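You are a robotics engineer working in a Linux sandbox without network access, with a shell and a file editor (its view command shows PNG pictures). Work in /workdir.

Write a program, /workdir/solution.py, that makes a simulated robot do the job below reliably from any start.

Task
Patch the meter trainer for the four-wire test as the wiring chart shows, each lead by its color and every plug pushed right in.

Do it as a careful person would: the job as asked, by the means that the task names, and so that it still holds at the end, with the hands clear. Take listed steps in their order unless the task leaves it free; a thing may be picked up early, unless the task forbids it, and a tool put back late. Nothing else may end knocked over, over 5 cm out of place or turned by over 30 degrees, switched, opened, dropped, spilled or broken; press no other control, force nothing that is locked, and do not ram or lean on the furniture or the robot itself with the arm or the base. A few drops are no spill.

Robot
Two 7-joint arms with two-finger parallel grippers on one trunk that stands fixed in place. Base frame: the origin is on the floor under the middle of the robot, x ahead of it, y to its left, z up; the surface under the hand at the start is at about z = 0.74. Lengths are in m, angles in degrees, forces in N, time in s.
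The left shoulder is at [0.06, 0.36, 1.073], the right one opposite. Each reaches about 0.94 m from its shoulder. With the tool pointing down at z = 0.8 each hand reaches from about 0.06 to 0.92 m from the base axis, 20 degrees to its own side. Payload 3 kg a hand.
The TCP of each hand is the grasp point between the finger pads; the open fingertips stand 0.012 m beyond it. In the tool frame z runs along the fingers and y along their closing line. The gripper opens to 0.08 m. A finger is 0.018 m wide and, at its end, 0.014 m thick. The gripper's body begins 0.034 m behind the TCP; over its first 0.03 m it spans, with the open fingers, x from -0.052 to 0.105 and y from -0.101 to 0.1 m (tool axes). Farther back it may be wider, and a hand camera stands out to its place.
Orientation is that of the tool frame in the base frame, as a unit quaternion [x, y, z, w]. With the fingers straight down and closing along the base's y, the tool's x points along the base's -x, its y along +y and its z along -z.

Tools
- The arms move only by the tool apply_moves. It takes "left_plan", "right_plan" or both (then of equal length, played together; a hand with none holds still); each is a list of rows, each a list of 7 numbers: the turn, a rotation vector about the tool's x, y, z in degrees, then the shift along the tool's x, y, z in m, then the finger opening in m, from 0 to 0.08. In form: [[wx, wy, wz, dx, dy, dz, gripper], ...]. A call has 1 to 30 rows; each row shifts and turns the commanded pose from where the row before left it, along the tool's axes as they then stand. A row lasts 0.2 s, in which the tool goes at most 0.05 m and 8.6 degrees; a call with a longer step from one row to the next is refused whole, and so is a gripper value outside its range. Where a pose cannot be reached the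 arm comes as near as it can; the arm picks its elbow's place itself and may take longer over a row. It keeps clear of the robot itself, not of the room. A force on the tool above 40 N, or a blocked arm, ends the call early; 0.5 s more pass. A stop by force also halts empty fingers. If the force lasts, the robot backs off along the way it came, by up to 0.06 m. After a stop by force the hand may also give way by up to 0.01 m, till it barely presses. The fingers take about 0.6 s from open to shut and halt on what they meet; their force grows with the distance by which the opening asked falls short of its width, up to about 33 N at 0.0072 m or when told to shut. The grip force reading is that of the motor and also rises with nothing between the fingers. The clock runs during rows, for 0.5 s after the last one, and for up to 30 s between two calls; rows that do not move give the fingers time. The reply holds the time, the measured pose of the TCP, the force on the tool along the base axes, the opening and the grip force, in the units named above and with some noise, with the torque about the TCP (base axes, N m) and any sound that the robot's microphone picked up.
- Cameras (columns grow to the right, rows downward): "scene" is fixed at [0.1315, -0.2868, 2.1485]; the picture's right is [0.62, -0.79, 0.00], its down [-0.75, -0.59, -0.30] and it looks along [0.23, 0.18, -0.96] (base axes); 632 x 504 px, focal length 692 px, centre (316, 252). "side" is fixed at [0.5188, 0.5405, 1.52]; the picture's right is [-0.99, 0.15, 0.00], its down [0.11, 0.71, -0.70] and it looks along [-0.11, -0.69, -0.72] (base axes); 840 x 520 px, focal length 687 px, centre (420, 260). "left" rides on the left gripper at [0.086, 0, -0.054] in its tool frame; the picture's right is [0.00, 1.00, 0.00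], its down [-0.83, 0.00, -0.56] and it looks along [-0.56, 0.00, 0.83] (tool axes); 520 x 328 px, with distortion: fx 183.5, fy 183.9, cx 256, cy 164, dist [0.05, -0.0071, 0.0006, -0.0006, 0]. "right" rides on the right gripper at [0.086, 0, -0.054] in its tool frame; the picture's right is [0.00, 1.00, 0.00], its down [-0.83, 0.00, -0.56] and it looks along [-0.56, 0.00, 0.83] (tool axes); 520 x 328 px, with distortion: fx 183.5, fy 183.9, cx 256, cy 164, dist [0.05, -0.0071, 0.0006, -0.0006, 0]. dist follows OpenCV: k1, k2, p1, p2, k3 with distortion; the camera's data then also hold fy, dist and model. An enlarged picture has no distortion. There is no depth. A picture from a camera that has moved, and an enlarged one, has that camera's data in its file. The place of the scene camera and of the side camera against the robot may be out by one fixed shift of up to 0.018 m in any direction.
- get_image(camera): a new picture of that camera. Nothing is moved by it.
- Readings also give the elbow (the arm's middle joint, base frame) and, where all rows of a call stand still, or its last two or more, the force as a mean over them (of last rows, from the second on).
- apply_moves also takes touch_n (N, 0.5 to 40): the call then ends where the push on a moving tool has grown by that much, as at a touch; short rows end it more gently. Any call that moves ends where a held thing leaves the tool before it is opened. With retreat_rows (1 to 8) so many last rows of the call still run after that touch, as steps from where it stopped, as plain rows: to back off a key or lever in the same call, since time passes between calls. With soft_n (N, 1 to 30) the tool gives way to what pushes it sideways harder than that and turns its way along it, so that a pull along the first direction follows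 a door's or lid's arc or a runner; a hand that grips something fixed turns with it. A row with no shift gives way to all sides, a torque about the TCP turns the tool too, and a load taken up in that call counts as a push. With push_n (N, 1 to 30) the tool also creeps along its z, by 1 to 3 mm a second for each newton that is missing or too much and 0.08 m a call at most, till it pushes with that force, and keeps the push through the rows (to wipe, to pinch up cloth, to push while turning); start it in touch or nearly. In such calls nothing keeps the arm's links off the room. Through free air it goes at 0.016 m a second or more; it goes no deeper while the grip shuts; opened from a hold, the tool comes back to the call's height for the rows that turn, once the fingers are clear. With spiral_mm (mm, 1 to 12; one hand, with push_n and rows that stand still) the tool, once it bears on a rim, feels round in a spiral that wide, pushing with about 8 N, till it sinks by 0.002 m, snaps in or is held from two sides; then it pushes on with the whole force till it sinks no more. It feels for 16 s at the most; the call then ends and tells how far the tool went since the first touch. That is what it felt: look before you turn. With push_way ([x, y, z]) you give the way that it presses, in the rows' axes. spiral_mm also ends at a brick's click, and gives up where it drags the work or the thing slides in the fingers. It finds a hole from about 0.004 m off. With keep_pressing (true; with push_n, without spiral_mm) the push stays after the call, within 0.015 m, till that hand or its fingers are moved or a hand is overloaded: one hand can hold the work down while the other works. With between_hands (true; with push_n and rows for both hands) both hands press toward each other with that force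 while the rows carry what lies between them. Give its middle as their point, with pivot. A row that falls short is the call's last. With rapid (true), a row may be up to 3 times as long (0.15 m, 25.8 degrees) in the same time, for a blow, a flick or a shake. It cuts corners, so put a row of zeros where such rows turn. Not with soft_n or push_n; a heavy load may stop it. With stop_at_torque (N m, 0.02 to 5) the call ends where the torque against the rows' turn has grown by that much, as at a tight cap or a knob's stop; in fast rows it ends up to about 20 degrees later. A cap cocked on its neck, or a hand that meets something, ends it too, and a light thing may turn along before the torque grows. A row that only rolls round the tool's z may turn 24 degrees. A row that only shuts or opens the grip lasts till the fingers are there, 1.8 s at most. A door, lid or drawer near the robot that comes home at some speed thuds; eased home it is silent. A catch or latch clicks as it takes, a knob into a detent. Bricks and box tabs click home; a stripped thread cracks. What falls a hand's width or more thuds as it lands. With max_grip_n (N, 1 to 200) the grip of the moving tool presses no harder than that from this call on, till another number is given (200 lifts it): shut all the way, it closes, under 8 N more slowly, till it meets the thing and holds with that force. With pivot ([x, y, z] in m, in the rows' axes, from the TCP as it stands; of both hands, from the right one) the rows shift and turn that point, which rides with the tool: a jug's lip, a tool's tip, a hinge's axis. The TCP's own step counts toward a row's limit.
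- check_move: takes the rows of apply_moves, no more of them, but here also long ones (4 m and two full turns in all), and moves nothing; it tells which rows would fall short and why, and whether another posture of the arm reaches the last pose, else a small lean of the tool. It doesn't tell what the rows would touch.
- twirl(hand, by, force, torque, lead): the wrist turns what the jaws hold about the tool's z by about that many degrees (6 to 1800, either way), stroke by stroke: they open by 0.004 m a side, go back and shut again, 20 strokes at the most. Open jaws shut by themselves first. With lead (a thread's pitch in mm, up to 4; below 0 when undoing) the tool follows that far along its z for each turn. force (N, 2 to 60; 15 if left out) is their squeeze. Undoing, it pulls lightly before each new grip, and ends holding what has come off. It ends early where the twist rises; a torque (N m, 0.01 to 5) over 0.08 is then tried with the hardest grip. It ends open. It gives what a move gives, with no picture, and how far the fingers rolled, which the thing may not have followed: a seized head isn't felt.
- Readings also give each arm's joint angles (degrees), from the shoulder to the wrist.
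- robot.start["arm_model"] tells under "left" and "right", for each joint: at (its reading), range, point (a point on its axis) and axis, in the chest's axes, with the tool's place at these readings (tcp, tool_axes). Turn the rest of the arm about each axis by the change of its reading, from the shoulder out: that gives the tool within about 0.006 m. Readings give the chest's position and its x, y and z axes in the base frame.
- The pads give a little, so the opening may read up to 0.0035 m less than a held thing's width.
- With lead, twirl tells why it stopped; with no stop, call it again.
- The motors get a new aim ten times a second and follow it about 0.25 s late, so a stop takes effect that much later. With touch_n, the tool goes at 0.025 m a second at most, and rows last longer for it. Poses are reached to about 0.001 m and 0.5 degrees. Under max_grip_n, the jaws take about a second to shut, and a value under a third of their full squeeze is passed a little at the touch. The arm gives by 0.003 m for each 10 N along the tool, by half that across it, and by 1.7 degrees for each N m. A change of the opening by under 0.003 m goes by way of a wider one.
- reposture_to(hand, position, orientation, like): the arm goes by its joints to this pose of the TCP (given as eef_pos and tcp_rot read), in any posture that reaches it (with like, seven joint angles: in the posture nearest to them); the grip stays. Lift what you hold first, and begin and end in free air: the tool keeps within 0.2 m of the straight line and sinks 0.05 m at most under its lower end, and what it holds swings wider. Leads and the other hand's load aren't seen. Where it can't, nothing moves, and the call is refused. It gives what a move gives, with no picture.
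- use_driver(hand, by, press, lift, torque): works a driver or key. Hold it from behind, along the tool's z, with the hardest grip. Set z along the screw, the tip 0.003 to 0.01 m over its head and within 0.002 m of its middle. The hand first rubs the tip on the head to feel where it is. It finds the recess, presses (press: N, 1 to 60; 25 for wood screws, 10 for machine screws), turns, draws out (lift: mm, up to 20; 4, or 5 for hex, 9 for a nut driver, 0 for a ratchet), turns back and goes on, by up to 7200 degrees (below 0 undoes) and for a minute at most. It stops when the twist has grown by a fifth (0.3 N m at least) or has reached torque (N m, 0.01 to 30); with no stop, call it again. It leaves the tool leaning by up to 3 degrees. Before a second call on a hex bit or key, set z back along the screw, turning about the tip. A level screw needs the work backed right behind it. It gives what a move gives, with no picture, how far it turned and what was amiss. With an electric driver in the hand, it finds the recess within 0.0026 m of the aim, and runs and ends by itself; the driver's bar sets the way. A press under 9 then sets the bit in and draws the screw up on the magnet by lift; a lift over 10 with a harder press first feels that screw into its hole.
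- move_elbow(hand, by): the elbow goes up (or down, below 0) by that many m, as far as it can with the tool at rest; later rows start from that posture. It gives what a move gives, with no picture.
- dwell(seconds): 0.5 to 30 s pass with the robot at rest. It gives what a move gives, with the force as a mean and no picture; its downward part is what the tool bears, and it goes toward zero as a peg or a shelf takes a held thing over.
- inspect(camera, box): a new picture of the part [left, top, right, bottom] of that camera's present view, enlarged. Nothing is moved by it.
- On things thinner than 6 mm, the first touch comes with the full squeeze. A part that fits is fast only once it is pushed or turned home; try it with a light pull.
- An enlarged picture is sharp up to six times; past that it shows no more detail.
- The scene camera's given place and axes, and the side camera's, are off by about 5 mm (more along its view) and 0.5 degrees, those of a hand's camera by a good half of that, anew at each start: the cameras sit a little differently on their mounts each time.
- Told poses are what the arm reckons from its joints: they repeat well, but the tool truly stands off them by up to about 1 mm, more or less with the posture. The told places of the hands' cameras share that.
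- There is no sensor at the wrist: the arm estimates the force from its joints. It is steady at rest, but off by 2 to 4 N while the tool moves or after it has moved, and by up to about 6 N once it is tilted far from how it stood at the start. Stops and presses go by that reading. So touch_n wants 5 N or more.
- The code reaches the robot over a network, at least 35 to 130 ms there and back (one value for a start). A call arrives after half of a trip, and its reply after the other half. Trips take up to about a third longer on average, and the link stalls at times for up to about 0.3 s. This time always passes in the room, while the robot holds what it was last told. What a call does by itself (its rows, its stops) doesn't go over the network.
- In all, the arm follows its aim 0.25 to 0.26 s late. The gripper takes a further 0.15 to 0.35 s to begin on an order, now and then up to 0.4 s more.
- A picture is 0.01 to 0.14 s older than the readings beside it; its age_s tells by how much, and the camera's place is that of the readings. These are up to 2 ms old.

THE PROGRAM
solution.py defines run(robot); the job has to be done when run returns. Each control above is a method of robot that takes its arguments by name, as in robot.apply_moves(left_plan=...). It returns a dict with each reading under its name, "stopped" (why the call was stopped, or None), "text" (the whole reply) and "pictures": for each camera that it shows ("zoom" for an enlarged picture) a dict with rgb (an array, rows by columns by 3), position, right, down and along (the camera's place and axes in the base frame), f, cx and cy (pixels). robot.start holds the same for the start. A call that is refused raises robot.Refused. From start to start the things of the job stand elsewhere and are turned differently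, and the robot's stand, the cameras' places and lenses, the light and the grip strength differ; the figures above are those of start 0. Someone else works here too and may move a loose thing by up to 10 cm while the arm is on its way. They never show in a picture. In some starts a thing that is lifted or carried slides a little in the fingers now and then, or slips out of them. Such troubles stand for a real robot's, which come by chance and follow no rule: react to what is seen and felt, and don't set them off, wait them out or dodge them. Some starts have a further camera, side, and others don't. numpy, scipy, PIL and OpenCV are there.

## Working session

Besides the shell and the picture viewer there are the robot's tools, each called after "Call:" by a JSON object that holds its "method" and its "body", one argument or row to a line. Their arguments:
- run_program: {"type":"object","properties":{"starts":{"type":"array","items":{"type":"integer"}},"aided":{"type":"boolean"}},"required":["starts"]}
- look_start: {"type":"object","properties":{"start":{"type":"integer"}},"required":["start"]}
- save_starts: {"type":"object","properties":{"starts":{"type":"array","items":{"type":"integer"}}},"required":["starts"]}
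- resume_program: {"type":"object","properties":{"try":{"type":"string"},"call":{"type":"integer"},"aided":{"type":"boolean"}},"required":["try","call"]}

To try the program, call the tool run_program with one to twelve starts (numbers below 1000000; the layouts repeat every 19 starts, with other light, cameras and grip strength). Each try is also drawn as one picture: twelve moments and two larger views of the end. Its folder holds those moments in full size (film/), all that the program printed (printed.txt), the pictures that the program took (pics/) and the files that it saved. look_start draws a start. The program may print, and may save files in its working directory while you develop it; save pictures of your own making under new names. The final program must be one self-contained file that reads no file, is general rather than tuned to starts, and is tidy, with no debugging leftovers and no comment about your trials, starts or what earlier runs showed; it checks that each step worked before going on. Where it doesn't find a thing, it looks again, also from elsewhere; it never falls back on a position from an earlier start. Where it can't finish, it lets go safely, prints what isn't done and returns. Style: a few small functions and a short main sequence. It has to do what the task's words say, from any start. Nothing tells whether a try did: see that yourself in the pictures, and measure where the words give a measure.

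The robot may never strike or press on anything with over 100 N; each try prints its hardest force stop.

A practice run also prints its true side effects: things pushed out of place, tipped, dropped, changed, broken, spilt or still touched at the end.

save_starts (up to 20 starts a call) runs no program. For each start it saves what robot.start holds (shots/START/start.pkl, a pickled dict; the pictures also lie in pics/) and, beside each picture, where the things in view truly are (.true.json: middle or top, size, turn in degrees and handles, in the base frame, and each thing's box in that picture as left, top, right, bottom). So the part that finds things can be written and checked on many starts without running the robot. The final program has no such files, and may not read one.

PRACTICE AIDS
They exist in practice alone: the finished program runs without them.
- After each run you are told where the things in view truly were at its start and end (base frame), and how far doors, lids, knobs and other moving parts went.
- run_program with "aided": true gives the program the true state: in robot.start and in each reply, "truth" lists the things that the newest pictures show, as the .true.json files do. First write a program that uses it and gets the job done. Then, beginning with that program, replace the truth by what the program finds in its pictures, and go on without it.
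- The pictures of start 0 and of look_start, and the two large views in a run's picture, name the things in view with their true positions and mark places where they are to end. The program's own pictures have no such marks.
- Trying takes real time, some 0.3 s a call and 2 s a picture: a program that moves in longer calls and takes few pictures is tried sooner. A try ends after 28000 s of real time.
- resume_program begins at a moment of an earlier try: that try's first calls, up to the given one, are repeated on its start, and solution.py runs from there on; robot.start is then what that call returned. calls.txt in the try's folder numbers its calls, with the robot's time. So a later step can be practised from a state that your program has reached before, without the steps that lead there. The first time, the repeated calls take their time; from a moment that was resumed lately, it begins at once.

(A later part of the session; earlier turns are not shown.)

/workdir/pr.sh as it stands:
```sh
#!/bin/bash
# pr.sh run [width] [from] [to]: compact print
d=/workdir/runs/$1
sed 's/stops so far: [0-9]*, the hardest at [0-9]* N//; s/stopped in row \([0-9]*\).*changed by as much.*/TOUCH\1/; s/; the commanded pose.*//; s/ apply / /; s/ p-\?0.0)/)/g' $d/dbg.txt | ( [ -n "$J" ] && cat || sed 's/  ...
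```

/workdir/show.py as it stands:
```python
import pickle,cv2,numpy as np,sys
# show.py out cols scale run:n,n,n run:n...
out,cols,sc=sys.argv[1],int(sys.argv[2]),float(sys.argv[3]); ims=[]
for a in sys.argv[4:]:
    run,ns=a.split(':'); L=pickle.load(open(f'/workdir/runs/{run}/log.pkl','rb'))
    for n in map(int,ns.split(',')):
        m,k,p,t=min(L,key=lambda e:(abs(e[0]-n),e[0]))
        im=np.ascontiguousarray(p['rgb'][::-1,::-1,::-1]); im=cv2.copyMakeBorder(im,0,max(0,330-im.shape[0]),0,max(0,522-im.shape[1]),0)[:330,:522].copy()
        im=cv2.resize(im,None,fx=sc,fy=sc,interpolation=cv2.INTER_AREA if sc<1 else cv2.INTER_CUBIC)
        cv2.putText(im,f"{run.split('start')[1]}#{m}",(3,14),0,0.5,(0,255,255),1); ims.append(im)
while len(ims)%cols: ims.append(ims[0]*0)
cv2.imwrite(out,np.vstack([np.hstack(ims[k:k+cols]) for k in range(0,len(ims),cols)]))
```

```bash
cd /workdir; cat main.py
```

```text
# ---------------------------------------------------------------- where the arms go

GRIP = tool(-0.007, 0, 0.0133, TILT)
COLOUR_OF = {name: colour for colour, names in CHART.items() for name in names}


def jack_of(panel, name):
    return panel @ frame(y=-JACKS[name][0])


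def table_of(panel):
    """The panel's pose, lowered to the axis of a plug that lies on the table."""
    return panel @ frame(z=PLUG_HALF - JACK_HEIGHT)


def hover(panel, point):
    """The tool pose from which the camera looks straight down on a point."""
    return frame(*point, heading(panel)) @ tool(0.045, 0, 0.16, -10)


def rise(arm, height=0.92):
    if arm.aim[2, 3] < height - 0.01:
        arm.move(up(arm.aim, height - arm.aim[2, 3]))


def park(arm):
    if arm.aim[1, 3] * arm.side < 0.53:
        rise(arm)
        arm.move(tool(0.45, 0.55 * arm.side, 1.0))


def call_up(arms, *path):
    """An arm that can go along the path, with the other one out of its way; None if neither can."""
    def stretch(arm):
        far = max(np.hypot(pose[0, 3] - 0.06, pose[1, 3] - 0.36 * arm.side) for pose in path)
        return max(far, 0.7) + 0.1 * far + 0.05 * (arm.aim[1, 3] * arm.side > 0.53)

    for arm in sorted(arms, key=stretch):
        if stretch(arm) > 1.05:
            break
        park(arms[arm is arms[0]])
        if arm.reaches(*path) or arm.straighten() and arm.reaches(*path):
            return arm
    return None


def carry_path(panel, plug, jack, partner):
    """Poses of a plug from the table, over the other leads, to just in front of its jack."""
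    start = inv(panel) @ plug
    x, z = min(start[0, 3] - 0.02, -0.11), 0.1
    if partner is not None:
        far = max(np.linalg.norm((partner - p)[:2, 3]) for p in (plug, jack @ frame(-0.11)))
        z = np.sqrt(np.clip(0.3 ** 2 - far ** 2, 0.05 ** 2, 0.18 ** 2))
    return [plug @ frame(-0.02, 0, 0.035), panel @ frame(x, start[1, 3], z), jack @ frame(x, 0, z),
            jack @ frame(-0.06, 0, 0.02), jack @ frame(-PIN_TIP - 0.02, 0, -0.016)]


# ---------------------------------------------------------------- choosing the next plug

def find_panel(arms):
    """Calibrate the hand cameras and find the panel; None if it is not seen."""
    for x, y, z in ((0.43, 0.22, 0.97), (0.5, 0.18, 1.0), (0.38, 0.3, 1.02)):
        views = []
        for arm in arms:
            arm.move(tool(x, y * arm.side, z, 20))
            arm.calibrate()
            views.append(arm.look())
        panel, score = spot_panel(views)
        panel, share = fit_panel(views, panel, [0.01, 0.01, 1e-5, 2], (3, 2))
        print("panel", fmt(panel), round(float(score), 2), round(share, 2))  # DBG
        if score > 0.2 and share > 0.5:
            return panel
    return None


def survey(arms, panel, shift):
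    """Two enlarged views that take in the table in front of the panel."""
    arm = min(arms, key=lambda a: a.aim[1, 3] * a.side)
    table = table_of(panel)
    park(arms[arm is arms[0]])
    rise(arm)
    arm.move(table @ tool(-0.13, 0.06 * arm.side - 0.25 + shift, 0.3, -22))
    return [arm.look(place(table, box((-0.32, 0), ys, (0,)))) for ys in ((0.18, -0.3), (-0.26, -0.74))]


def failures_at(failures, plug):
    return sum(np.linalg.norm((plug - other)[:3, 3]) < 0.012 for other in failures)


def loose_plugs(views, panel, filled, failures):
    """Colours and rough poses of the plugs that are not in yet: those clearly seen, or else the likeliest."""
    found = []
    for colour, names in CHART.items():
        missing = len(set(names) - filled)
        if missing:
            seen = spot_plugs(views, colour, table_of(panel), (-0.32, -0.015), (-0.72, 0.16), 0.0015)
            seen = [(score - 0.08 * failures_at(failures, plug), colour, plug) for score, plug in seen]
            found += sorted(seen, key=lambda c: -c[0])[:missing]
    print("loose", " ".join("%s%.2f@%.0f/%.0f/%.0f" % (c[:3], s, *(-100 * (inv(panel) @ p)[1::-1, 3]), heading(p)) for s, c, p in found))  # DBG
    best = max((score for score, _, _ in found), default=0)
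    return [(colour, plug) for score, colour, plug in found if score >= min(1.0, best)]


def choose(panel, plugs, filled):
    """The plug and jack to begin with, of the order in which the fewest plugs get buried under other leads."""
    local = [inv(panel) @ plug for _, plug in plugs]
    spots = [(-pose[1, 3], -pose[0, 3]) for pose in local]

    def cost(i, name, moved, taken):
        colour, (s, depth) = plugs[i][0], spots[i]
        total = 12 * (s - JACKS[name][0]) ** 2
        total += sum(3 for k, pose in enumerate(local) if k != i and k not in moved
                     and (np.abs((inv_local[i] @ pose[:, 3])[:2]) < (0.035, 0.028)).all())
        for lead, names in CHART.items():
            ends = [JACKS[n][0] for n in names if n in taken]
            total += sum(np.interp(depth, (0.05, 0.08, 0.22), (4, 2, 0.5)) * np.exp(-((s - end) / 0.028) ** 2) for end in ends)
            lying = [spots[k][0] for k in range(len(plugs)) if plugs[k][0] == lead and k not in moved and k != i]
            if lead == colour:
                total += sum(20 * max(0, abs(JACKS[name][0] - other) - 0.26) for other in lying)
            elif ends:
                total += 0.5 * len(ends) * (min(ends + lying) < s < max(ends + lying)) + 0.15 * len(lying)
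        return total

    inv_local = [inv(pose) for pose in local]

    @functools.cache
    def best(moved, taken):
        moves = [(i, name) for i in range(len(plugs)) if i not in moved for name in CHART[plugs[i][0]] if name not in taken]
        return min(((cost(i, name, moved, taken) + best(moved | {i}, taken | {name})[0], i, name) for i, name in moves),
                   default=(0,))

    total, i, name = best(frozenset(), frozenset(filled))
    return plugs[i][1], name


# ---------------------------------------------------------------- handling a plug

def measure(view, colour, rough):
    """The exact pose of the plug that lies near the rough one; None if there is no plug."""
    fits = [fit_plug(view, colour, plug @ frame(shift), [0.005, 0.005, 0.001, 10, 4], (8, 5, 3, 3))
            for _, plug in spot_plugs([view], colour, rough, (-0.02, 0.02), (-0.02, 0.02), 0.001)[:2] for shift in (0, 0.003)]
    plug, share = max(fits, key=lambda fit: fit[1], default=(None, 0))
    plug is None or print("plug", colour, fmt(plug), round(share, 2), SPY.true_plug(colour, plug[:3, 3]))  # DBG
    return plug if share > 0.35 else None


def squared_up(panel, plug):
    """The plug's pose, turned no further from the panel's axis than leaves room for the hand."""
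    local = inv(panel) @ plug
    limit = np.degrees(np.arcsin(np.clip((-local[0, 3] - 0.01) / 0.12, 0, 1)))
    return table_of(panel) @ frame(*local[:2, 3], 0, np.clip(heading(local), -limit, limit))


def landing(view, plug, cell=0.001):
    """A shift from the plug to where the shut fingers come down clear of cables that hang over it."""
    grid = grid_of(plug @ frame(z=0.012), (-0.08, 0.03), (-0.07, 0.07), cell)
    x, y, _ = np.moveaxis(place(inv(plug), grid), -1, 0)
    taken = clutter([view], grid) * (np.abs(y) > np.interp(x, (-0.08, -0.03, -0.02, 0.016, 0.02), (0.008, 0.005, 0.009, 0.009, -1)))
    shifts = [(dx, dy) for dx in (0, -0.015, -0.03) for dy in np.arange(-0.045, 0.046, 0.005)]
    costs = [taken[(np.abs(x - dx + 0.011) < 0.018) & (np.abs(y - dy) < 0.018)].mean() + 1.5 * np.hypot(1.5 * dx, dy)
             for dx, dy in shifts]
    print("landing", np.round(shifts[np.argmin(costs)], 3), round(min(costs), 3), round(costs[9], 3))  # DBG
    return frame(*shifts[np.argmin(costs)])


def pick(arm, plug, shift, opening):
    """Come down shut beside the plug, brush across to it, and grip it; tells whether it is held."""
    arm.opening = 0.0
    grasp, beside = plug @ GRIP, plug @ shift @ GRIP
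    if not arm.move(up(beside, 0.13), up(beside, 0.045)):
        return False
    if not arm.move(up(beside, 0.011), up(grasp, 0.011), step=0.008, touch_n=8):
        return False
    arm.grip(opening)
    arm.move(grasp, step=0.004, touch_n=6)
    if arm.aim[2, 3] < grasp[2, 3] + 0.002:
        arm.grip(0.0)
        if 0.009 < arm.read("width") < 0.0128:
            return True
    arm.grip(opening)
    return False


def push_in(arm, jack, hold):
    """Push the held plug along the jack's axis; how deep its pin then is."""
    arm.move(jack @ frame(0.008 - PLUG_FRONT) @ hold, step=0.004, touch_n=22)
    print("depth", round(1000 * ((inv(jack) @ arm.aim @ inv(hold))[0, 3] + PIN_TIP), 1))  # DBG
    if "snap" not in arm.reading["text"]:
        arm.play([[0] * 7] * 2, push_n=25, spiral_mm=4, push_way=hold[0, :3].tolist())
        print("depth", round(1000 * ((inv(jack) @ arm.aim @ inv(hold))[0, 3] + PIN_TIP), 1))  # DBG
    return (inv(jack) @ arm.aim @ inv(hold))[0, 3] + PIN_TIP


def insert(arm, colour, jack):
    """Line the held plug up with the jack by sight and push it in; tells whether it went in."""
    for _ in range(3):
        view = arm.look(place(jack, box((0,), (-0.04, 0.04), (-0.05, 0.02))))
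        tcp = view.told @ arm.mount
        held, share = fit_plug(view, colour, tcp @ inv(GRIP), [0.001, 0.0005, 0.001, 1, 2], (10, 5, 3), [BODY])
        seen, score = spot_jack(view, jack)
        print("held", fmt(inv(tcp @ inv(GRIP)) @ held), round(share, 2), "prior", fmt(tcp @ inv(GRIP)), SPY.true_plug(colour, held[:3, 3]), "jack", fmt(inv(jack) @ seen), round(float(score), 2))  # DBG
        if arm.read("width") < 0.008 or share < 0.15:
            return False
        target, hold = seen if score > 0.6 else jack, inv(held) @ tcp if share > 0.4 else GRIP
        if not arm.move(target @ frame(-PIN_TIP - 0.005) @ hold, step=0.02):
            return False
        if push_in(arm, target, hold) > 0.005:
            return True
        arm.move(arm.aim @ inv(hold) @ frame(-0.015) @ hold, jack @ frame(-PIN_TIP - 0.02, 0, -0.016) @ GRIP, step=0.02)
    return False


def let_go(arm):
    arm.grip(0.022)
    arm.move(arm.aim @ frame(z=-0.04))
    rise(arm)


def put_down(arm, panel):
    """Lay whatever the hand still holds on the table, and go clear of it."""
    if arm.read("width") > 0.002:
        spot = table_of(panel) @ frame(-0.11, (inv(panel) @ arm.aim)[1, 3]) @ GRIP
        arm.move(up(spot, 0.05))
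        arm.move(up(spot, 0.004), step=0.008, touch_n=8)
    let_go(arm)


def draw_out(arms, panel, views, colour, plug, partner, length):
    """Take the cable behind a plug that cannot be gripped, and lay the plug on a free spot, facing the panel."""
    table = table_of(panel)
    near = place(plug, (-length, 0, -0.003))
    arm = call_up(arms, hover(panel, near))
    if arm is None:
        return
    arm.move(hover(panel, near))
    cable = spot_cable(arm.look(near + box((-0.09, 0.09), (-0.11, 0.11), (0,))), colour, table, near)
    if cable is None:
        return
    way = (plug - cable)[:2, 3]
    length, lead = np.linalg.norm(way), frame(*cable[:3, 3], np.degrees(np.arctan2(way[1], way[0])))
    ys = np.arange(-0.62, 0.03, 0.01)
    home = (inv(panel) @ (plug if partner is None else partner))[1, 3]
    costs = [clutter(views, grid_of(table @ frame(y=y), (-0.17, -0.04), (-0.04, 0.04), 0.002)).mean() + 3 * (y - home) ** 2 for y in ys]
    turn = heading(inv(panel) @ lead)
    goal = table @ frame(-0.12, ys[np.argmin(costs)], -0.003, turn - np.clip(turn, -100, 100)) @ frame(-length)
    grasp = inv(lead) @ cable @ tool(z=0.0098)
    lift = [lead @ frame(length * (1 - np.cos(a)), 0, length * np.sin(a) + 0.02) @ grasp for a in (0.3, 0.8)]
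    across = [pose @ frame(length / 2, 0, length + 0.06) @ grasp for pose in (lead, goal @ frame(0.03))]
    lay = [goal @ frame(length * (1 - np.cos(a)) + 0.03, 0, length * np.sin(a)) @ grasp for a in (0.8, 0.3)] + [up(goal @ grasp, 0.004)]
    start = lead @ grasp
    print("draw", fmt(cable), "->", fmt(goal), round(length, 3))  # DBG
    arm = call_up(arms, up(start, 0.12), start, *lift, *across, *lay)
    if arm is None:
        return
    arm.opening = 0.0
    arm.move(up(start, 0.12), up(start, 0.012))
    arm.grip(0.02)
    arm.move(start, step=0.003, touch_n=6)
    arm.grip(0.0)
    if arm.read("width") > 0.0015:
        arm.move(*lift, *across, *lay, step=0.025)
    arm.grip(0.022)
    rise(arm)


def plug_in(arms, panel, rough, name, partner):
    """Pick up the plug that lies near `rough` and put it into the named jack; tells whether it went in."""
    colour, jack = COLOUR_OF[name], jack_of(panel, name)
    plug = squared_up(panel, rough)
    path = [plug, *carry_path(panel, plug, jack, partner), jack @ frame(-PLUG_FRONT)]
    arm = call_up(arms, hover(panel, rough[:3, 3]), up(plug @ GRIP, 0.13), *(pose @ GRIP for pose in path))
    if arm is None or not arm.move(hover(panel, rough[:3, 3])):
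        return False
    view = arm.look(place(rough, box((-0.075, 0.04), (-0.065, 0.065), (0.012,))))
    lying = measure(view, colour, rough)
    if lying is None:
        return False
    plug = squared_up(panel, lying)
    askew = abs(heading(inv(plug) @ lying))
    if askew > 35:
        return False
    if not pick(arm, plug, landing(view, plug), 0.02 + 0.04 * np.sin(np.radians(askew))):
        let_go(arm)
        return False
    path = [pose @ GRIP for pose in carry_path(panel, plug, jack, partner)]
    if arm.move(path[0], step=0.015) and arm.move(*path[1:], step=0.035) and insert(arm, colour, jack):
        let_go(arm)
        return True
    put_down(arm, panel)
    return False


def standoff(arm, panel, name):
    """How far the plug in the named jack stands out from its seat; None if there is no plug of the right colour."""
    seat = jack_of(panel, name) @ frame(-PLUG_FRONT)
    arm.move(hover(panel, seat[:3, 3]))
    view = arm.look(place(seat, box((-0.045, 0.02), (-0.075, 0.075), (0,))))
    seat = jack_of(fit_panel([view], panel, [0.002, 0.002, 1e-5, 0.01], (6, 3, 2))[0], name) @ frame(-PLUG_FRONT)
    fits = [fit_plug(view, COLOUR_OF[name], seat @ frame(-out), [0.003, 0.0005, 0.0003, 1, 1], (6, 3, 2)) for out in (0, 0.005, 0.01)]
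    plug, share = max(fits, key=lambda fit: fit[1])
    print("seat", name, fmt(inv(seat) @ plug), round(share, 2), "ref", fmt(inv(jack_of(panel, name)) @ seat), SPY.true_plug(COLOUR_OF[name], seat[:3, 3]))  # DBG
    return -(inv(seat) @ plug)[0, 3] if share > 0.3 else None


def seated(arms, panel, name):
    """Look at the plug in the named jack and push it home if it stands out; tells whether it is right in."""
    jack = jack_of(panel, name)
    home = jack @ frame(-PLUG_FRONT) @ GRIP
    arm = call_up(arms, hover(panel, place(jack, (-PLUG_FRONT, 0, 0))), home @ frame(z=-0.1), home)
    for _ in range(3):
        out = arm and standoff(arm, panel, name)
        if out is None or out < 0.002:
            return out is not None
        grasp = jack @ frame(-PLUG_FRONT - out - 0.001) @ GRIP
        arm.opening = 0.022
        arm.move(up(grasp, 0.12), grasp @ frame(z=-0.04))
        arm.move(grasp, step=0.008, touch_n=8)
        arm.grip(0.0)
        push_in(arm, jack, GRIP)
        let_go(arm)
    return False


# ---------------------------------------------------------------- the job

def patch(arms, panel, filled):
    """Put the loose plugs into their jacks, one by one, noting the jacks in `filled`."""
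    failures = []
    for attempt in range(18):
        if len(filled) == len(COLOUR_OF):
            return
        views = survey(arms, panel, 0.06 * (len(failures) % 3 - 1) * bool(failures))
        plugs = loose_plugs(views, panel, filled, failures)
        if not plugs:
            failures.append(panel)
            continue
        plug, name = choose(panel, plugs, filled)
        colour, tries = COLOUR_OF[name], failures_at(failures, plug)
        partner = next((jack_of(panel, other) for other in CHART[colour] if other in filled), None)
        print("-----", attempt, colour, name, fmt(plug), tries)  # DBG
        if tries % 2:
            draw_out(arms, panel, views, colour, plug, partner, 0.06 + 0.04 * (tries // 2 % 3))
        elif plug_in(arms, panel, plug, name, partner) and seated(arms, panel, name):
            filled.add(name)
            print("DONE", name)  # DBG
            continue
        failures.append(plug)


def run(robot):
    global SPY  # DBG
    SPY = robot = Spy(robot)  # DBG
    arms, filled = [Arm(robot, hand) for hand in HANDS], set()
    try:  # DBG
        panel = find_panel(arms)
        patch(arms, panel, filled)
        for arm in arms:
            park(arm)
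        robot.get_image(camera="scene")  # DBG
        print("END", len(filled), sorted(set(COLOUR_OF) - filled))  # DBG
    finally:  # DBG
        save_log()  # DBG
```

```bash
cd /workdir; ls runs | tail -30; ls runs/016_start24; ls start0/pics; python3 dig.py 016_start20 016_start21 016_start24 016_start28 016_start30 016_start35; nproc; free -g
```

```text
007_start4
007_start5
007_start6
007_start7
007_start8
007_start9
008_start0
009_start0
010_start0
011_start0
012_start1
012_start16
012_start9
013_start1
013_start16
013_start9
014_start13
014_start3
015_start1
015_start11
015_start14
015_start16
015_start8
015_start9
016_start20
016_start21
016_start24
016_start28
016_start30
016_start35
calls.txt
dbg.txt
film
film.png
log.pkl
pics
printed.txt
solution.py
000_left.json
000_left.png
000_right.json
000_right.png
000_scene.json
000_scene.png
000_side.json
000_side.png
== 016_start20
#8 red A (0) y-40.2 fit0.78 L0.,-0. w11.2 held[2.7 0.1 p-2.2]0.73 snap d15.3 seat0.4/0.69 OK
#31 red + (0) y-30.2 fit0.77 L0.,-0. w11.2 held[2.6 0.4 p-0.2]0.71 snap d14.4 seat0.2/0.71 OK
#53 blu S+ (0) y-10.2 fit0.77 L0.,-0. w11.2 held[2.8 -0.8 p-2.6]0.73 snap d16.2 seat0.6/0.74 OK
#75 blu V (0) y-20.2 fit0.79 L0.,-0. w11.1 held[2.5 -0.4 p-2.3]0.67 snap d16.2 seat0.6/0.73 OK
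#97 gre S- (0) y-60.2 fit0.66 L-.03,.015 T6
#111 gre S- (0) y-50.2 fit0.55 L-.03,.015 w11.3 held[0.3 -0.7 p1.0]0.15
#130 gre COM (0) y-20.2 fit0.78 L0.,-0. w11.1 held[2.7 1.2 p-1.6]0.83 snap d17.6 seat-0.1/0.77 OK
#152 bla I- (0) y9.8 fit0.35
#159 yel I+ (0) y-40.2 fit0.78 L0.,-0. w11.2 held[2.3 0.1 p-1.2]0.56 snap d14.2 seat0.0/0.78 OK
#181 gre S- (0) y119.8 fit0.45 L0.,-.01 T6
#195 gre S- (0) y-50.2 fit0.79 L0.,-.01 w11.2 held[0.1 -0.7 p0.9]0.4 snap d10.3 seat0.0/0.76 OK
#217 bla I- (1) y9.8 cable1.0/0.008 DRAW w2.2
#231 yel COM (0) y49.8 ~ REP fit0.78 L0.,.015 w11.2 held[1.7 -0.1 p-1.3]0.56 snap d13.7 seat-0.0/0.79 OK
#256 bla I- (0) y-10.2 fit0.6 L-.015,-.01 w10.9 held[0.2 0.5 p1.0]0.21
#276 bla I- (0) y-10.2 fit0.42 L-.03,-.005 w11.1 held[0.0 0.5 p0.3]0.02
#295 bla I- (1) y-10.2 cable1.0/0.001 DRAW T6
#308 bla I- (2) y9.8 fit0.55 L-.03,.01 T6
#322 bla I- (0) y-10.2 fit0.62 L0.,.01 T6
END 8 ['RESISTOR I-', 'SUPPLY -']
== 016_start21
#8 bla - (0) y10.1 fit0.67 L0.,-0. w10.9 held[1.1 0.5 p-1.1]0.46 snap d10.6 seat2.7/0.69 w10.9 T22 d9.8 d9.6 seat2.7/0.69 w10.9 T22 d11.0 STOP#45 d11.0 seat0.2/0.7 OK
#51 red A (0) y20.1 fit0.79 L0.,-0. w10.9 held[2.5 0.8 p1.3]0.62 snap d11.2 ~ REP seat2.8/0.71 w10.9 T22 d10.1 STOP#81 d10.3 seat1.7/0.72 OK
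#87 red + (0) y-29.9 fit0.78 L0.,-0. w11.2 held[2.6 1.4 p1.7]0.69 snap d11.5 seat6.5/0.68 w10.9 T22 d6.6 d6.8 seat6.2/0.69 w11.2 T22 d6.4 d6.6 seat8.0/0.69 w11.2 T22 d5.3 STOP#133 d5.4
#137 red + (0) y0.1 fit0.55 L0.,-0. T8
#148 red + (0) y0.1 fit0.56 L-.015,-0. T8
#160 red + (1) y0.1 cable1.0/0.007 DRAW T6
#173 blu S+ (0) y-39.9 fit0.78 L0.,-0. w10.9 held[2.1 -0.4 p-5.1]0.58 T22 d-2.4 STOP#190 d7.1 seat8.5/0.74 w11.2 snap d9.2 seat1.8/0.71 OK
#206 red + (2) y0.1 fit0.39 L0.,-.005 T8
#217 red + (1) y0.1 cable1.0/0.042 DRAW T6
#230 blu V (0) y-39.9 fit0.78 L0.,-0. w10.9 held[1.6 0.4 p-1.1]0.73 snap d11.8 seat12.1/0.09
#252 blu V (0) y0.1 fit0.35 L0.,-0. T8
#263 blu V (0) y0.1 fit0.36 L0.,-0. T8
#274 blu V (1) y0.1 cable1.0/0.009 DRAW w2.1 STOP#285
#288 blu V (0) y30.1 fit0.78 L0.,.01 w10.9 held[1.0 0.8 p-2.0]0.42 snap d10.0 seat2.2/0.71 w10.9 T22 d9.7 d9.4 seat11.7/0.2
#320 blu V (1) y0.1 cable1.0/0.01 DRAW T6
#333 red + (0) y10.1
#341 gre S- (0) y0.1 fit0.76 L0.,-0. w10.9 held[1.8 1.1 p-0.7]0.54 snap d11.1 seat13.3/0.11
#364 gre COM (0) y0.1 fit0.52 L-.015,-0. T8
END 3 ['AMMETER COM', 'RESISTOR I+', 'RESISTOR I-', 'RESISTOR S-', 'SUPPLY +', 'VOLTMETER COM', 'VOLTMETER V']
== 016_start24
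#8 gre S- (0) y-0.0 fit0.8 L0.,-0. w10.9 held[2.1 0.4 p0.6]0.83 snap d16.7 seat0.0/0.77 OK
#31 gre COM (0) y10.0 fit0.78 L0.,-0. w10.9 held[1.5 1.0 p-0.3]0.6 snap d15.8 seat-0.0/0.78 OK
#53 bla I- (0) y30.0 fit0.54 L0.,-0. w10.9 held[1.9 1.1 p1.0]0.62 snap d16.1 seat-0.0/0.69 OK
#75 yel COM (0) y30.0 fit0.78 L0.,-0. w10.9 held[1.4 1.2 p1.6]0.71 snap d15.4 seat-0.1/0.77 OK
#97 yel I+ (0) y50.0 fit0.78 L0.,-0. w10.9 held[1.0 0.5 p-0.2]0.71 snap d14.7 seat-0.1/0.78 OK
#119 bla - (0) y50.0 fit0.46 L0.,-0. w10.9 held[1.6 0.2 p0.0]0.52 snap d15.3 seat-0.1/0.71 OK
#142 red A (0) y20.0 fit0.8 L0.,-0. w10.9 held[2.3 0.6 p0.4]0.77 snap d16.0 ~ REP seat-0.1/0.7 OK
#168 red + (0) y-60.0 fit0.79 L0.,-0. w10.9 held[1.6 0.7 p-1.4]0.75 snap d15.3 seat0.0/0.68 OK
#190 blu S+ (0) y-30.0 fit0.78 L0.,-0. w10.9 held[1.5 0.9 p-0.4]0.83 snap d15.9 seat0.5/0.72 OK
#212 blu V (0) y-40.0 fit0.78 L0.,-0. w10.9 held[1.1 0.8 p-0.8]0.75 snap d15.3 seat0.4/0.71 OK
END 10 []
== 016_start28
#8 blu V (0) y0.0 fit0.77 L0.,-0. w11.0 held[2.3 0.9 p-0.4]0.83 snap d16.7 seat0.1/0.7 OK
#30 gre S- (0) y0.0 fit0.77 L0.,-0. T6
#44 gre S- (1) y0.0 cable1.0/0.0 DRAW w2.4
#58 gre COM (0) y-30.0 fit0.76 L0.,-.04 T6
#72 gre COM (1) y-30.0 cable0.71/0.016 DRAW T6 w2.6
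#86 gre COM (0) y30.0 fit0.78 L0.,-0. w11.3 held[3.3 -0.3 p-3.9]0.83 snap d17.4 seat-0.0/0.76 OK
#108 bla I- (0) y0.0 fit0.75 L0.,-0. w11.0 held[1.5 -0.0 p-0.4]0.65 snap d16.8 seat-0.0/0.68 OK
#130 yel I+ (0) y-30.0 fit0.78 L0.,-0. w11.3 held[1.6 0.2 p-0.3]0.58 snap d13.9 seat-0.1/0.79 OK
#153 bla - (0) y10.0 fit0.78 L0.,-0. w11.3 held[1.8 0.3 p0.1]0.54 snap d15.9 seat-0.1/0.71 OK
#175 yel COM (0) y30.0 fit0.78 L0.,-0. w11.3 held[2.0 0.2 p-1.2]0.65 snap d14.7 seat-0.0/0.75 OK
#197 red A (0) y-30.0 fit0.76 L0.,-.01 T6
#211 red A (1) y-30.0 cable1.0/0.005 DRAW w2.4
#227 red A (0) y-40.0 fit0.76 L0.,.04 w11.5 held[0.2 1.7 p-0.7]0.4 T22 d-3.1 snap d10.5 seat-0.2/0.7 OK
#251 red + (1) y-30.0 cable1.0/0.003 DRAW w2.2
#265 red + (0) y10.0 fit0.78 L0.,-0. w11.5 held[0.1 1.1 p-0.0]0.33 snap d12.5 seat0.3/0.69 OK
#287 gre S- (0) y70.0 fit0.73 L0.,.015 w11.3 held[0.8 1.0 p0.5]0.56 snap d13.2 seat-0.1/0.72 OK
#310 blu S+ (0) y0.0 fit0.78 L0.,-0. w11.0 held[2.5 0.0 p-0.4]0.73 snap d17.0 seat0.4/0.69 OK
END 10 []
== 016_start30
#8 red A (0) y30.5 ~ REP ~ fit0.78 L0.,-0. w11.2 held[1.2 0.7 p-0.8]0.54 snap d8.2 seat-0.8/0.05
#36 blu S+ (0) y30.5 fit0.78 L0.,-0. w11.2 held[2.6 0.4 p-0.4]0.65 snap d10.1 ~ REP seat5.4/0.69 w11.0 T22 d7.9 STOP#66 d8.4 seat4.9/0.69 w11.2 T22 d8.2 d8.2 seat11.0/0.11
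#82 blu S+ (0) y0.5 fit0.38 L-.015,-0. T8
#93 red + (0) y-29.5 fit0.79 L0.,-0. w11.0 held[1.6 0.7 p-2.1]0.58 T22 d-1.5 snap d12.3 seat0.2/0.7 OK
#117 blu V (0) y-39.5 fit0.79 L0.,-0. w11.2 held[1.3 0.5 p2.3]0.56 snap d7.7 seat5.2/0.68 w11.2 T22 d8.3 d8.6 seat5.1/0.73 w11.0 T22 d7.2 d7.6 seat5.3/0.74 w11.0 T22 d7.0 STOP#164 d7.1
#168 blu S+ (1) y0.5 cable1.0/0.003 DRAW T6
#181 blu V (0) y0.5 fit0.38 L-.015,-0. T8
#192 blu V (1) y0.5 cable1.0/0.008 DRAW w2.2 STOP#203
#206 blu V (0) y0.5 fit0.73 L0.,-0. w11.5 held[-0.2 -0.8 p0.4]0.19 T22 d-5.4 STOP#222 d1.6 held[-0.4 -0.7 p-0.7]0.21 T22 d-5.4 STOP#227 d1.6 held[-0.3 0.1 p-1.0]0.27 T22 d-5.1 STOP#232 d1.5
#239 blu V (0) y10.5 fit0.79 L0.,-0. w11.2 held[0.2 0.7 p-0.8]0.4 snap d7.3 seat5.2/0.74 w11.2 T22 d6.8 STOP#265 d6.8 seat5.1/0.75 w11.2 T22 d8.0 d8.2 seat4.8/0.72 w11.2 T22 d8.9 d9.1
#289 gre S- (0) y0.5 fit0.76 L0.,-0. w11.2 held[1.1 0.4 p1.5]0.54 snap d9.3 seat4.3/0.77 w11.0 T22 d8.5 d9.0 seat4.3/0.73 w11.2 T22 d8.9 d9.4 seat4.6/0.74 w11.2 T22 d8.8 d8.9
#339 blu S+ (2) y0.5 fit0.53 L-.015,-0. T8
#350 gre COM (0) y170.5 fit0.48 L-.015,-.01 T8
#361 gre COM (0) y0.5 fit0.66 L-.015,-0. T8
#372 gre S- (0) y0.5 fit0.76 L0.,-0. w11.0
#390 bla I- (0) y40.5 fit0.6 L0.,-.01 w11.2 held[1.3 0.6 p-0.7]0.46 snap d9.8 seat5.3/0.7 w11.2 T22 d7.5 d8.0 seat5.8/0.67 w11.2 T22 d7.4 d7.8 seat3.9/0.58 w11.2 T22 d9.2 STOP#436 d9.4
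#440 red A (0) y0.5
#448 red A (0) y0.5 fit0.39 L0.,-.005 T8
END 1 ['AMMETER A', 'AMMETER COM', 'RESISTOR I+', 'RESISTOR I-', 'RESISTOR S+', 'RESISTOR S-', 'SUPPLY -', 'VOLTMETER COM', 'VOLTMETER V']
== 016_start35
#8 blu V (0) y9.9 fit0.8 L0.,-0. w11.0 held[2.2 0.4 p-0.9]0.83 snap d12.7 seat2.6/0.72 w11.0 T22 d10.2 STOP#34 d10.0 seat2.6/0.7 w11.0 T22 d11.0 d11.1 seat1.8/0.66 OK
#50 gre S- (0) y-10.1 fit0.77 L0.,-0. w11.0 held[1.8 0.5 p-4.6]0.44 snap d12.6 seat2.5/0.74 w11.0 T22 d10.6 STOP#76 d10.7 seat12.2/0.12
#82 red A (0) y9.9 fit0.79 L0.,-0. w11.0 held[1.7 -0.4 p-0.9]0.62
#103 gre S- (0) y-20.1 ~ REP fit0.78 L0.,-0. w11.0 T8
#124 red A (0) y59.9 fit0.78 L0.,-0. w11.0 held[1.7 -0.5 p-1.0]0.6 snap d12.0 seat8.1/0.14
#146 yel COM (0) y29.9 fit0.78 L0.,-0. w11.0 held[1.0 1.2 p-0.1]0.67 snap d11.1 seat2.0/0.8 w11.0 T22 d10.7 d10.7 seat2.0/0.78 w11.0 T22 d11.1 STOP#183 d10.7 seat2.0/0.77 w11.0 T22 d10.5 d10.4
#197 yel I+ (0) y-0.1 fit0.39 L0.,-.01 T8
#208 yel I+ (1) y-0.1 cable0.93/0.007 DRAW
#221 yel COM (0) y29.9 fit0.78 L0.,-0. w11.0
#239 yel I+ (0) y-30.1 fit0.64 L0.,-.01 T6
#253 yel I+ (0) y179.9 fit0.55 L0.,-.01 T6
#267 yel I+ (0) y-20.1 fit0.34
#274 yel I+ (1) y-20.1 cable0.85/0.004 DRAW T6
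#287 bla I- (0) y-10.1 fit0.35
#295 yel I+ (0) y-30.1 fit0.77 L0.,-.01 T6
#309 bla I- (1) y139.9 cable0.79/0.077 DRAW T6 w5.7
#323 yel COM (1) y-0.1 cable0.89/0.025 DRAW STOP#330 w14.0 T6
#336 bla - (0) y39.9 fit0.56 L0.,.01
END 1 ['AMMETER A', 'AMMETER COM', 'RESISTOR I+', 'RESISTOR I-', 'RESISTOR S+', 'RESISTOR S-', 'SUPPLY +', 'SUPPLY -', 'VOLTMETER COM']
2
               total        used        free      shared  buff/cache   available
Mem:               3           0           3           0           0           3
Swap:              0           0           0
```

View /workdir/start0/pics/000_side.png

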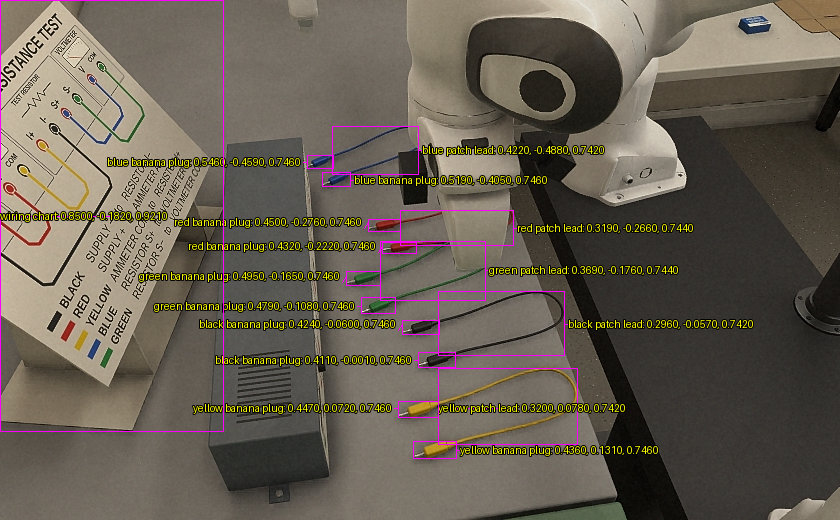

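```bash
cd /workdir; ./pr.sh 016_start28 200 30 72; python3 show.py tmp/a.png 3 1.0 016_start28:32,37,60,65,199,204
```

```text
   #30 t38 r [0.5846, -0.0366, 1.0453] F[-1.3, -4.2, 0.2] w0.0221  
loose bla1.30@25/6/0 bla1.24@19/6/0 red1.31@33/11/-20 red1.31@39/13/-30 yel1.31@13/8/-30 yel1.31@7/5/-30 blu1.31@52/5/0 gre1.31@22/7/0 gre1.29@28/7/0
----- 1 green RESISTOR S- (0.6410 0.0556 0.7460 y0.0) 0
   #34 t43 r [0.6845, 0.0564, 0.9053] F[-1.1, -1.9, -0.1] w0.0221  
plug green (0.6432 0.0553 0.7446 y0.0 p-1.2) 0.77 ([0.642, 0.055, 0.746], 0.0, 90)
landing [ 0. -0.] 0.014 0.014
   #36 t45 r [0.6377, 0.0554, 0.8056] F[-0.3, 2.0, -1.7] w0.0  
   #37 t48 r [0.6362, 0.055, 0.7693] F[0.2, 2.0, -2.1] w0.0 {'touch_n': 8} 
   #38 t49 r [0.6362, 0.0549, 0.7692] F[-0.1, 1.6, -2.5] w0.0199  
   #39 t50 r [0.6365, 0.0551, 0.7659] F[0.1, 1.3, -1.8] w0.0199 {'touch_n': 6} TOUCH3
   #40 t51 r [0.6365, 0.055, 0.7659] F[0.1, 1.4, -2.1] w0.0199  
   #41 t53 r [0.6362, 0.0553, 0.7658] F[0.5, 1.7, -1.1] w0.0221  
   #42 t54 r [0.6155, 0.0541, 0.7986] F[-1.2, 2.8, -1.8] w0.0221  
   #43 t55 r [0.6157, 0.0556, 0.9219] F[-0.1, 2.4, -1.4] w0.0221  
   #44 t57 r [0.5864, -0.0365, 1.0462] F[-1.3, -2.7, -0.2] w0.0221  
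loose bla1.31@25/6/0 bla1.26@19/6/0 red1.31@39/13/-30 red1.29@33/11/-20 yel1.31@13/8/-30 yel1.31@7/6/-30 blu1.31@52/5/0 gre1.29@28/7/0 gre1.23@22/7/0
----- 2 green RESISTOR S- (0.6425 0.0556 0.7460 y0.0) 1
   #48 t61 r [0.6266, 0.0548, 0.9023] F[-0.9, -1.3, -0.2] w0.0221  
cable 1.0 0.0 0
draw (0.5825 0.0555 0.7430 y0.0) -> (0.5355 -0.0465 0.7430 y0.0) 0.06
   #51 t63 r [0.583, 0.0554, 0.7647] F[-1.8, -1.6, 0.0] w0.0  
   #52 t64 r [0.5826, 0.0557, 0.7645] F[-1.4, -1.2, -1.0] w0.0199  
   #53 t66 r [0.5828, 0.0554, 0.7535] F[-1.8, -1.0, -1.4] w0.0199 {'touch_n': 6} 
   #54 t67 r [0.5829, 0.0554, 0.7534] F[-2.0, -1.2, -1.3] w0.0024  
   #55 t72 r [0.5359, -0.0462, 0.7581] F[1.8, -2.1, 2.2] w0.0024  
   #56 t73 r [0.5348, -0.0466, 0.7581] F[-1.0, -3.2, 2.7] w0.0223  
   #57 t74 r [0.535, -0.0468, 0.9186] F[-1.5, -0.7, -0.3] w0.0226  
   #58 t76 r [0.5857, 0.0237, 1.0465] F[-2.6, -3.7, 0.0] w0.0226  
loose bla1.31@25/6/0 bla1.31@18/6/0 red1.31@39/13/-30 red1.31@33/12/-30 yel1.31@13/8/-30 yel1.31@7/6/-30 blu1.31@52/5/0 gre1.31@28/9/0 gre1.26@31/12/-30
----- 3 green VOLTMETER COM (0.5960 -0.0404 0.7460 y-30.0) 0
   #62 t80 r [0.6408, -0.039, 0.9058] F[-1.4, -0.7, 0.8] w0.0226  
plug green (0.5962 -0.0410 0.7455 y-29.1 p0.2) 0.76 ([0.596, -0.041, 0.747], -28.0, 85)
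landing [ 0.   -0.04] 0.065 0.188
   #64 t82 r [0.571, -0.0729, 0.8044] F[1.0, 1.1, -0.5] w0.0  
   #65 t86 r [0.5903, -0.0388, 0.7691] F[0.0, 0.4, -1.6] w0.0 {'touch_n': 8} 
   #66 t87 r [0.5904, -0.0384, 0.7692] F[-0.1, 0.7, -2.1] w0.0199  
   #67 t88 r [0.5904, -0.0382, 0.7648] F[0.2, 1.3, -1.1] w0.0199 {'touch_n': 6} TOUCH3
   #68 t90 r [0.5904, -0.0382, 0.7649] F[0.1, 1.3, -1.4] w0.0199  
   #69 t91 r [0.5904, -0.0381, 0.7649] F[0.2, 1.2, -2.5] w0.0221  
   #70 t92 r [0.573, -0.0283, 0.7994] F[-0.2, 1.2, -0.2] w0.0221  
   #71 t93 r [0.5725, -0.0285, 0.9201] F[1.6, 1.6, -0.6] w0.0221  
   #72 t95 r [0.5855, -0.0971, 1.0456] F[-2.5, -2.7, 0.9] w0.0221  
loose bla1.25@25/6/0 bla1.13@19/6/0 red1.31@39/13/-20 red1.31@34/12/-30 yel1.31@13/8/-30 yel1.31@7/5/-30 blu1.31@52/5/0 gre1.27@28/9/0 gre1.23@31/12/-30
----- 4 green VOLTMETER COM (0.5930 -0.0389 0.7460 y-30.0) 1
```

View /workdir/tmp/a.png

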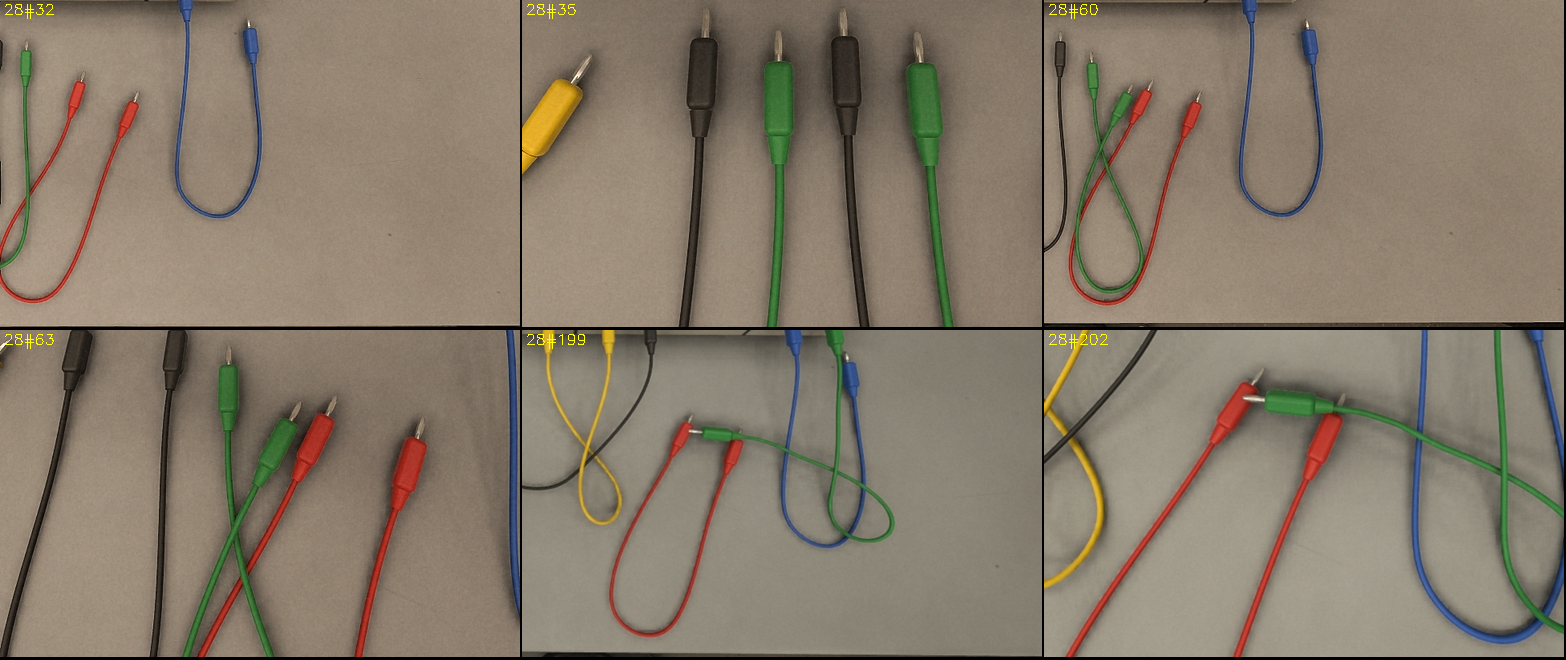

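```bash
cd /workdir; ./pr.sh 016_start30 220 8 66 | head -80; python3 show.py tmp/a.png 3 1.0 016_start30:19,28,51,58 016_start24:29,140
```

```text
   #8 t9 l [0.5912, 0.0846, 1.0462] F[-1.2, 1.5, 0.3] w0.08  head pan, tilt: [0.0, 47.3]
loose bla1.31@13/14/-10 bla1.23@20/16/-10 red1.31@34/8/30 red1.31@39/4/30 yel1.31@-2/14/20 yel1.31@4/12/20 blu1.31@48/15/30 blu1.31@53/12/30 gre1.31@23/7/0 gre1.29@17/8/0
----- 0 red AMMETER A (0.6789 -0.1143 0.7460 y30.5) 0
   #11 check: left hand would fall short: row 1, 2 (row 1: the arm is stretched; short by 0.065 m and 3.0 degrees; another posture of the arm reaches the last pose)
   #12 t16 l [0.4505, 0.2992, 0.9999] F[-0.1, -0.4, 0.6] w0.08  head pan, tilt: [0.0, 47.3]
   #13 t19 repos l [0.4501, 0.2998, 1.0002] F[-0.5, -0.3, 1.4] w0.08 {'hand': 'left', 'position': [0.45, 0.3, 1.0], 'orientation': [0, 1, 0, 0], 'like': [6.7, 8.7, 5.2, 109.5, -0.9, 61.7, 12.7]} head pan, tilt: [0.0, 47.
   #14 check: left hand would fall short: row 1, 2 (row 1: the arm is stretched; short by 0.042 m and 1.0 degrees; another posture of the arm reaches the last pose)
   #15 t22 l [0.4513, 0.5495, 0.9997] F[-0.6, 1.2, -1.1] w0.08  head pan, tilt: [0.0, 47.3]
   #17 t24 r [0.7247, -0.1133, 0.9059] F[-1.3, -1.3, 1.2] w0.08  head pan, tilt: [0.0, 47.3]
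plug red (0.6771 -0.1159 0.7460 y33.9 p-0.7) 0.78 ([0.677, -0.116, 0.746], 34.0, 90)
landing [ 0. -0.] 0.016 0.016
   #19 t27 r [0.6713, -0.119, 0.8056] F[-2.8, -1.6, 2.1] w0.0  head pan, tilt: [0.0, 47.3]
   #20 t29 r [0.6704, -0.1182, 0.77] F[-3.2, 0.7, -0.4] w0.0 {'touch_n': 8} head pan, tilt: [0.0, 47.3]
   #21 t30 r [0.6703, -0.1183, 0.7701] F[-3.3, 0.7, -0.7] w0.031  head pan, tilt: [0.0, 47.3]
   #22 t32 r [0.6703, -0.1182, 0.7596] F[-3.6, -0.3, 0.2] w0.031 {'touch_n': 6} head pan, tilt: [0.0, 47.3]
   #23 t33 r [0.6703, -0.1182, 0.7595] F[-3.7, -0.3, 0.1] w0.0112  head pan, tilt: [0.0, 47.3]
   #24 t34 r [0.6514, -0.1243, 0.7937] F[-1.4, -1.5, -1.0] w0.0112  head pan, tilt: [0.0, 47.3]
   #25 t38 r [0.6662, 0.132, 0.7765] F[-3.1, -0.1, 0.8] w0.011  head pan, tilt: [0.0, 47.3]
held (0.0012 -0.0003 0.0007 y-0.4 p-0.8) 0.54 prior (0.6734 0.1323 0.7623 y0.3 p0.3) ([0.675, 0.132, 0.763], -1.0, 91) jack (0.0000 -0.0030 -0.0002 y-0.0) 0.83
   #27 t39 r [0.68, 0.1293, 0.7919] F[-2.8, -1.2, -0.7] w0.011  head pan, tilt: [0.0, 47.3]
   #28 t41 r [0.6928, 0.1296, 0.7927] F[-2.5, -2.1, 2.6] w0.0112 {'touch_n': 22} head pan, tilt: [0.0, 47.3] | heard: snap | TOUCH7
depth 8.2
   #29 t43 r [0.6929, 0.1295, 0.7916] F[-1.0, -0.2, 0.1] w0.0222  head pan, tilt: [0.0, 47.3]
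   #30 t44 r [0.6726, 0.1293, 0.8264] F[-3.9, -0.2, 0.5] w0.0222  head pan, tilt: [0.0, 47.3]
   #31 t45 r [0.6723, 0.1293, 0.9189] F[-1.9, -1.1, 0.5] w0.0222  head pan, tilt: [0.0, 47.3]
   #32 t49 r [0.4523, -0.5502, 0.9997] F[-3.3, -0.2, 1.4] w0.0222  head pan, tilt: [0.0, 47.3]
   #34 t52 l [0.752, 0.133, 0.9396] F[0.3, 1.9, 0.2] w0.08  head pan, tilt: [0.0, 47.3]
seat AMMETER A (0.0008 -0.0000 -0.0000 y-0.0) 0.05 ref (-0.0146 0.0018 -0.0000 y-0.0) ([0.702, 0.129, 0.78], 0.0, 91)
   #36 t54 l [0.5901, 0.0855, 1.0455] F[-0.9, 0.3, 0.4] w0.08  head pan, tilt: [0.0, 47.3]
loose bla1.31@13/14/-10 bla1.21@20/16/0 red1.31@31/8/-30 red1.07@14/2/0 yel1.31@-2/14/20 yel1.31@4/12/20 blu1.31@48/15/30 blu1.31@53/12/30 gre1.30@23/7/0 gre1.22@17/8/0
----- 1 blue RESISTOR S+ (0.5731 -0.2022 0.7460 y30.5) 0
   #39 t61 l [0.4492, 0.5505, 1.0] F[-0.4, 0.4, 0.7] w0.08  head pan, tilt: [0.0, 47.3]
   #41 t64 r [0.6174, -0.2019, 0.9057] F[-1.4, 1.5, 0.1] w0.0222  head pan, tilt: [0.0, 47.3]
plug blue (0.5702 -0.2063 0.7456 y27.6 p-0.3) 0.78 ([0.57, -0.206, 0.746], 27.0, 90)
landing [ 0. -0.] 0.011 0.011
   #43 t68 r [0.5638, -0.2093, 0.8042] F[-3.2, -0.8, -0.1] w0.0  head pan, tilt: [0.0, 47.3]
   #44 t70 r [0.5635, -0.2093, 0.7698] F[-4.9, -1.0, 0.4] w0.0 {'touch_n': 8} head pan, tilt: [0.0, 47.3]
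   #45 t71 r [0.5635, -0.2093, 0.7698] F[-4.9, -1.3, 0.5] w0.02  head pan, tilt: [0.0, 47.3]
   #46 t72 r [0.5643, -0.2097, 0.759] F[-5.3, -1.1, 0.6] w0.02 {'touch_n': 6} head pan, tilt: [0.0, 47.3]
   #47 t74 r [0.5644, -0.2097, 0.759] F[-5.0, -1.4, 1.2] w0.0112  head pan, tilt: [0.0, 47.3]
   #48 t75 r [0.5465, -0.2186, 0.7942] F[-0.8, 0.3, -1.3] w0.0112  head pan, tilt: [0.0, 47.3]
   #49 t79 r [0.6671, -0.0632, 0.7777] F[-2.2, 0.5, 1.5] w0.0112  head pan, tilt: [0.0, 47.3]
held (0.0026 -0.0001 0.0004 y-0.4 p-0.4) 0.65 prior (0.6738 -0.0629 0.7634 y0.5 p0.3) ([0.674, -0.063, 0.765], 0.0, 91) jack (0.0000 -0.0022 -0.0002 y-0.0) 0.8
   #51 t79 r [0.6807, -0.0657, 0.7921] F[-3.8, 0.2, 0.2] w0.011  head pan, tilt: [0.0, 47.3]
   #52 t82 r [0.695, -0.0644, 0.7928] F[-5.6, 0.1, 3.7] w0.011 {'touch_n': 22} head pan, tilt: [0.0, 47.3] | heard: snap | TOUCH7
depth 10.1
   #53 t83 r [0.6951, -0.0645, 0.7928] F[-3.9, 0.0, 1.5] w0.022  head pan, tilt: [0.0, 47.3]
   #54 t84 r [0.6751, -0.0652, 0.8256] F[-3.3, -0.8, 1.3] w0.022  head pan, tilt: [0.0, 47.3]
   #55 t85 r [0.6753, -0.0655, 0.9206] F[-1.1, -0.4, -1.5] w0.022  head pan, tilt: [0.0, 47.3]
   #56 check: right hand would fall short: row 1 (row 1: joint 1 at its end (1 is at the shoulder); short by 0.014 m and 7.0 degrees; another posture of the arm reaches the last pose)
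   #57 t87 r [0.4492, -0.2987, 1.0004] F[-1.5, -0.1, -0.8] w0.022  head pan, tilt: [0.0, 47.3]
   #58 t91 repos r [0.4502, -0.2998, 1.0] F[-2.2, -1.7, 0.6] w0.022 {'hand': 'right', 'position': [0.45, -0.3, 1.0], 'orientation': [0, 1, 0, 0], 'like': [10.9, 13.4, 4.5, 98.5, -1.1, 68.1, 15.7]} head pan, tilt: [0.0, 4
   #60 t94 r [0.7531, -0.0623, 0.9405] F[-1.9, -0.5, 0.2] w0.022  head pan, tilt: [0.0, 47.3]
seat RESISTOR S+ (-0.0054 -0.0014 -0.0001 y-0.1) 0.69 ref (-0.0132 -0.0003 -0.0000 y0.0) ([0.702, -0.065, 0.78], 0.0, 90)
   #62 t97 r [0.6754, -0.0636, 0.8263] F[-1.5, -0.9, 0.3] w0.022  head pan, tilt: [0.0, 47.3]
   #63 t99 r [0.6961, -0.0624, 0.792] F[-2.1, -0.6, 0.2] w0.022 {'touch_n': 8} head pan, tilt: [0.0, 47.3]
   #64 t100 r [0.6953, -0.0642, 0.7916] F[-4.5, -3.7, 1.0] w0.011  head pan, tilt: [0.0, 47.3]
   #65 t102 r [0.6955, -0.0643, 0.7919] F[-6.4, -3.7, 1.5] w0.011 {'touch_n': 22} head pan, tilt: [0.0, 47.3] | TOUCH4
depth 7.9
   #66 t111 r [0.6962, -0.0644, 0.7923] F[-4.5, -2.1, 1.3] w0.011 {'push_n': 25, 'spiral_mm': 4} the right tool went since the first touch: [0.0004, 0.0, 0.0005] | head pan, tilt: [0.0, 47.3] | stopped in row 2 (right ha
depth 8.4
```

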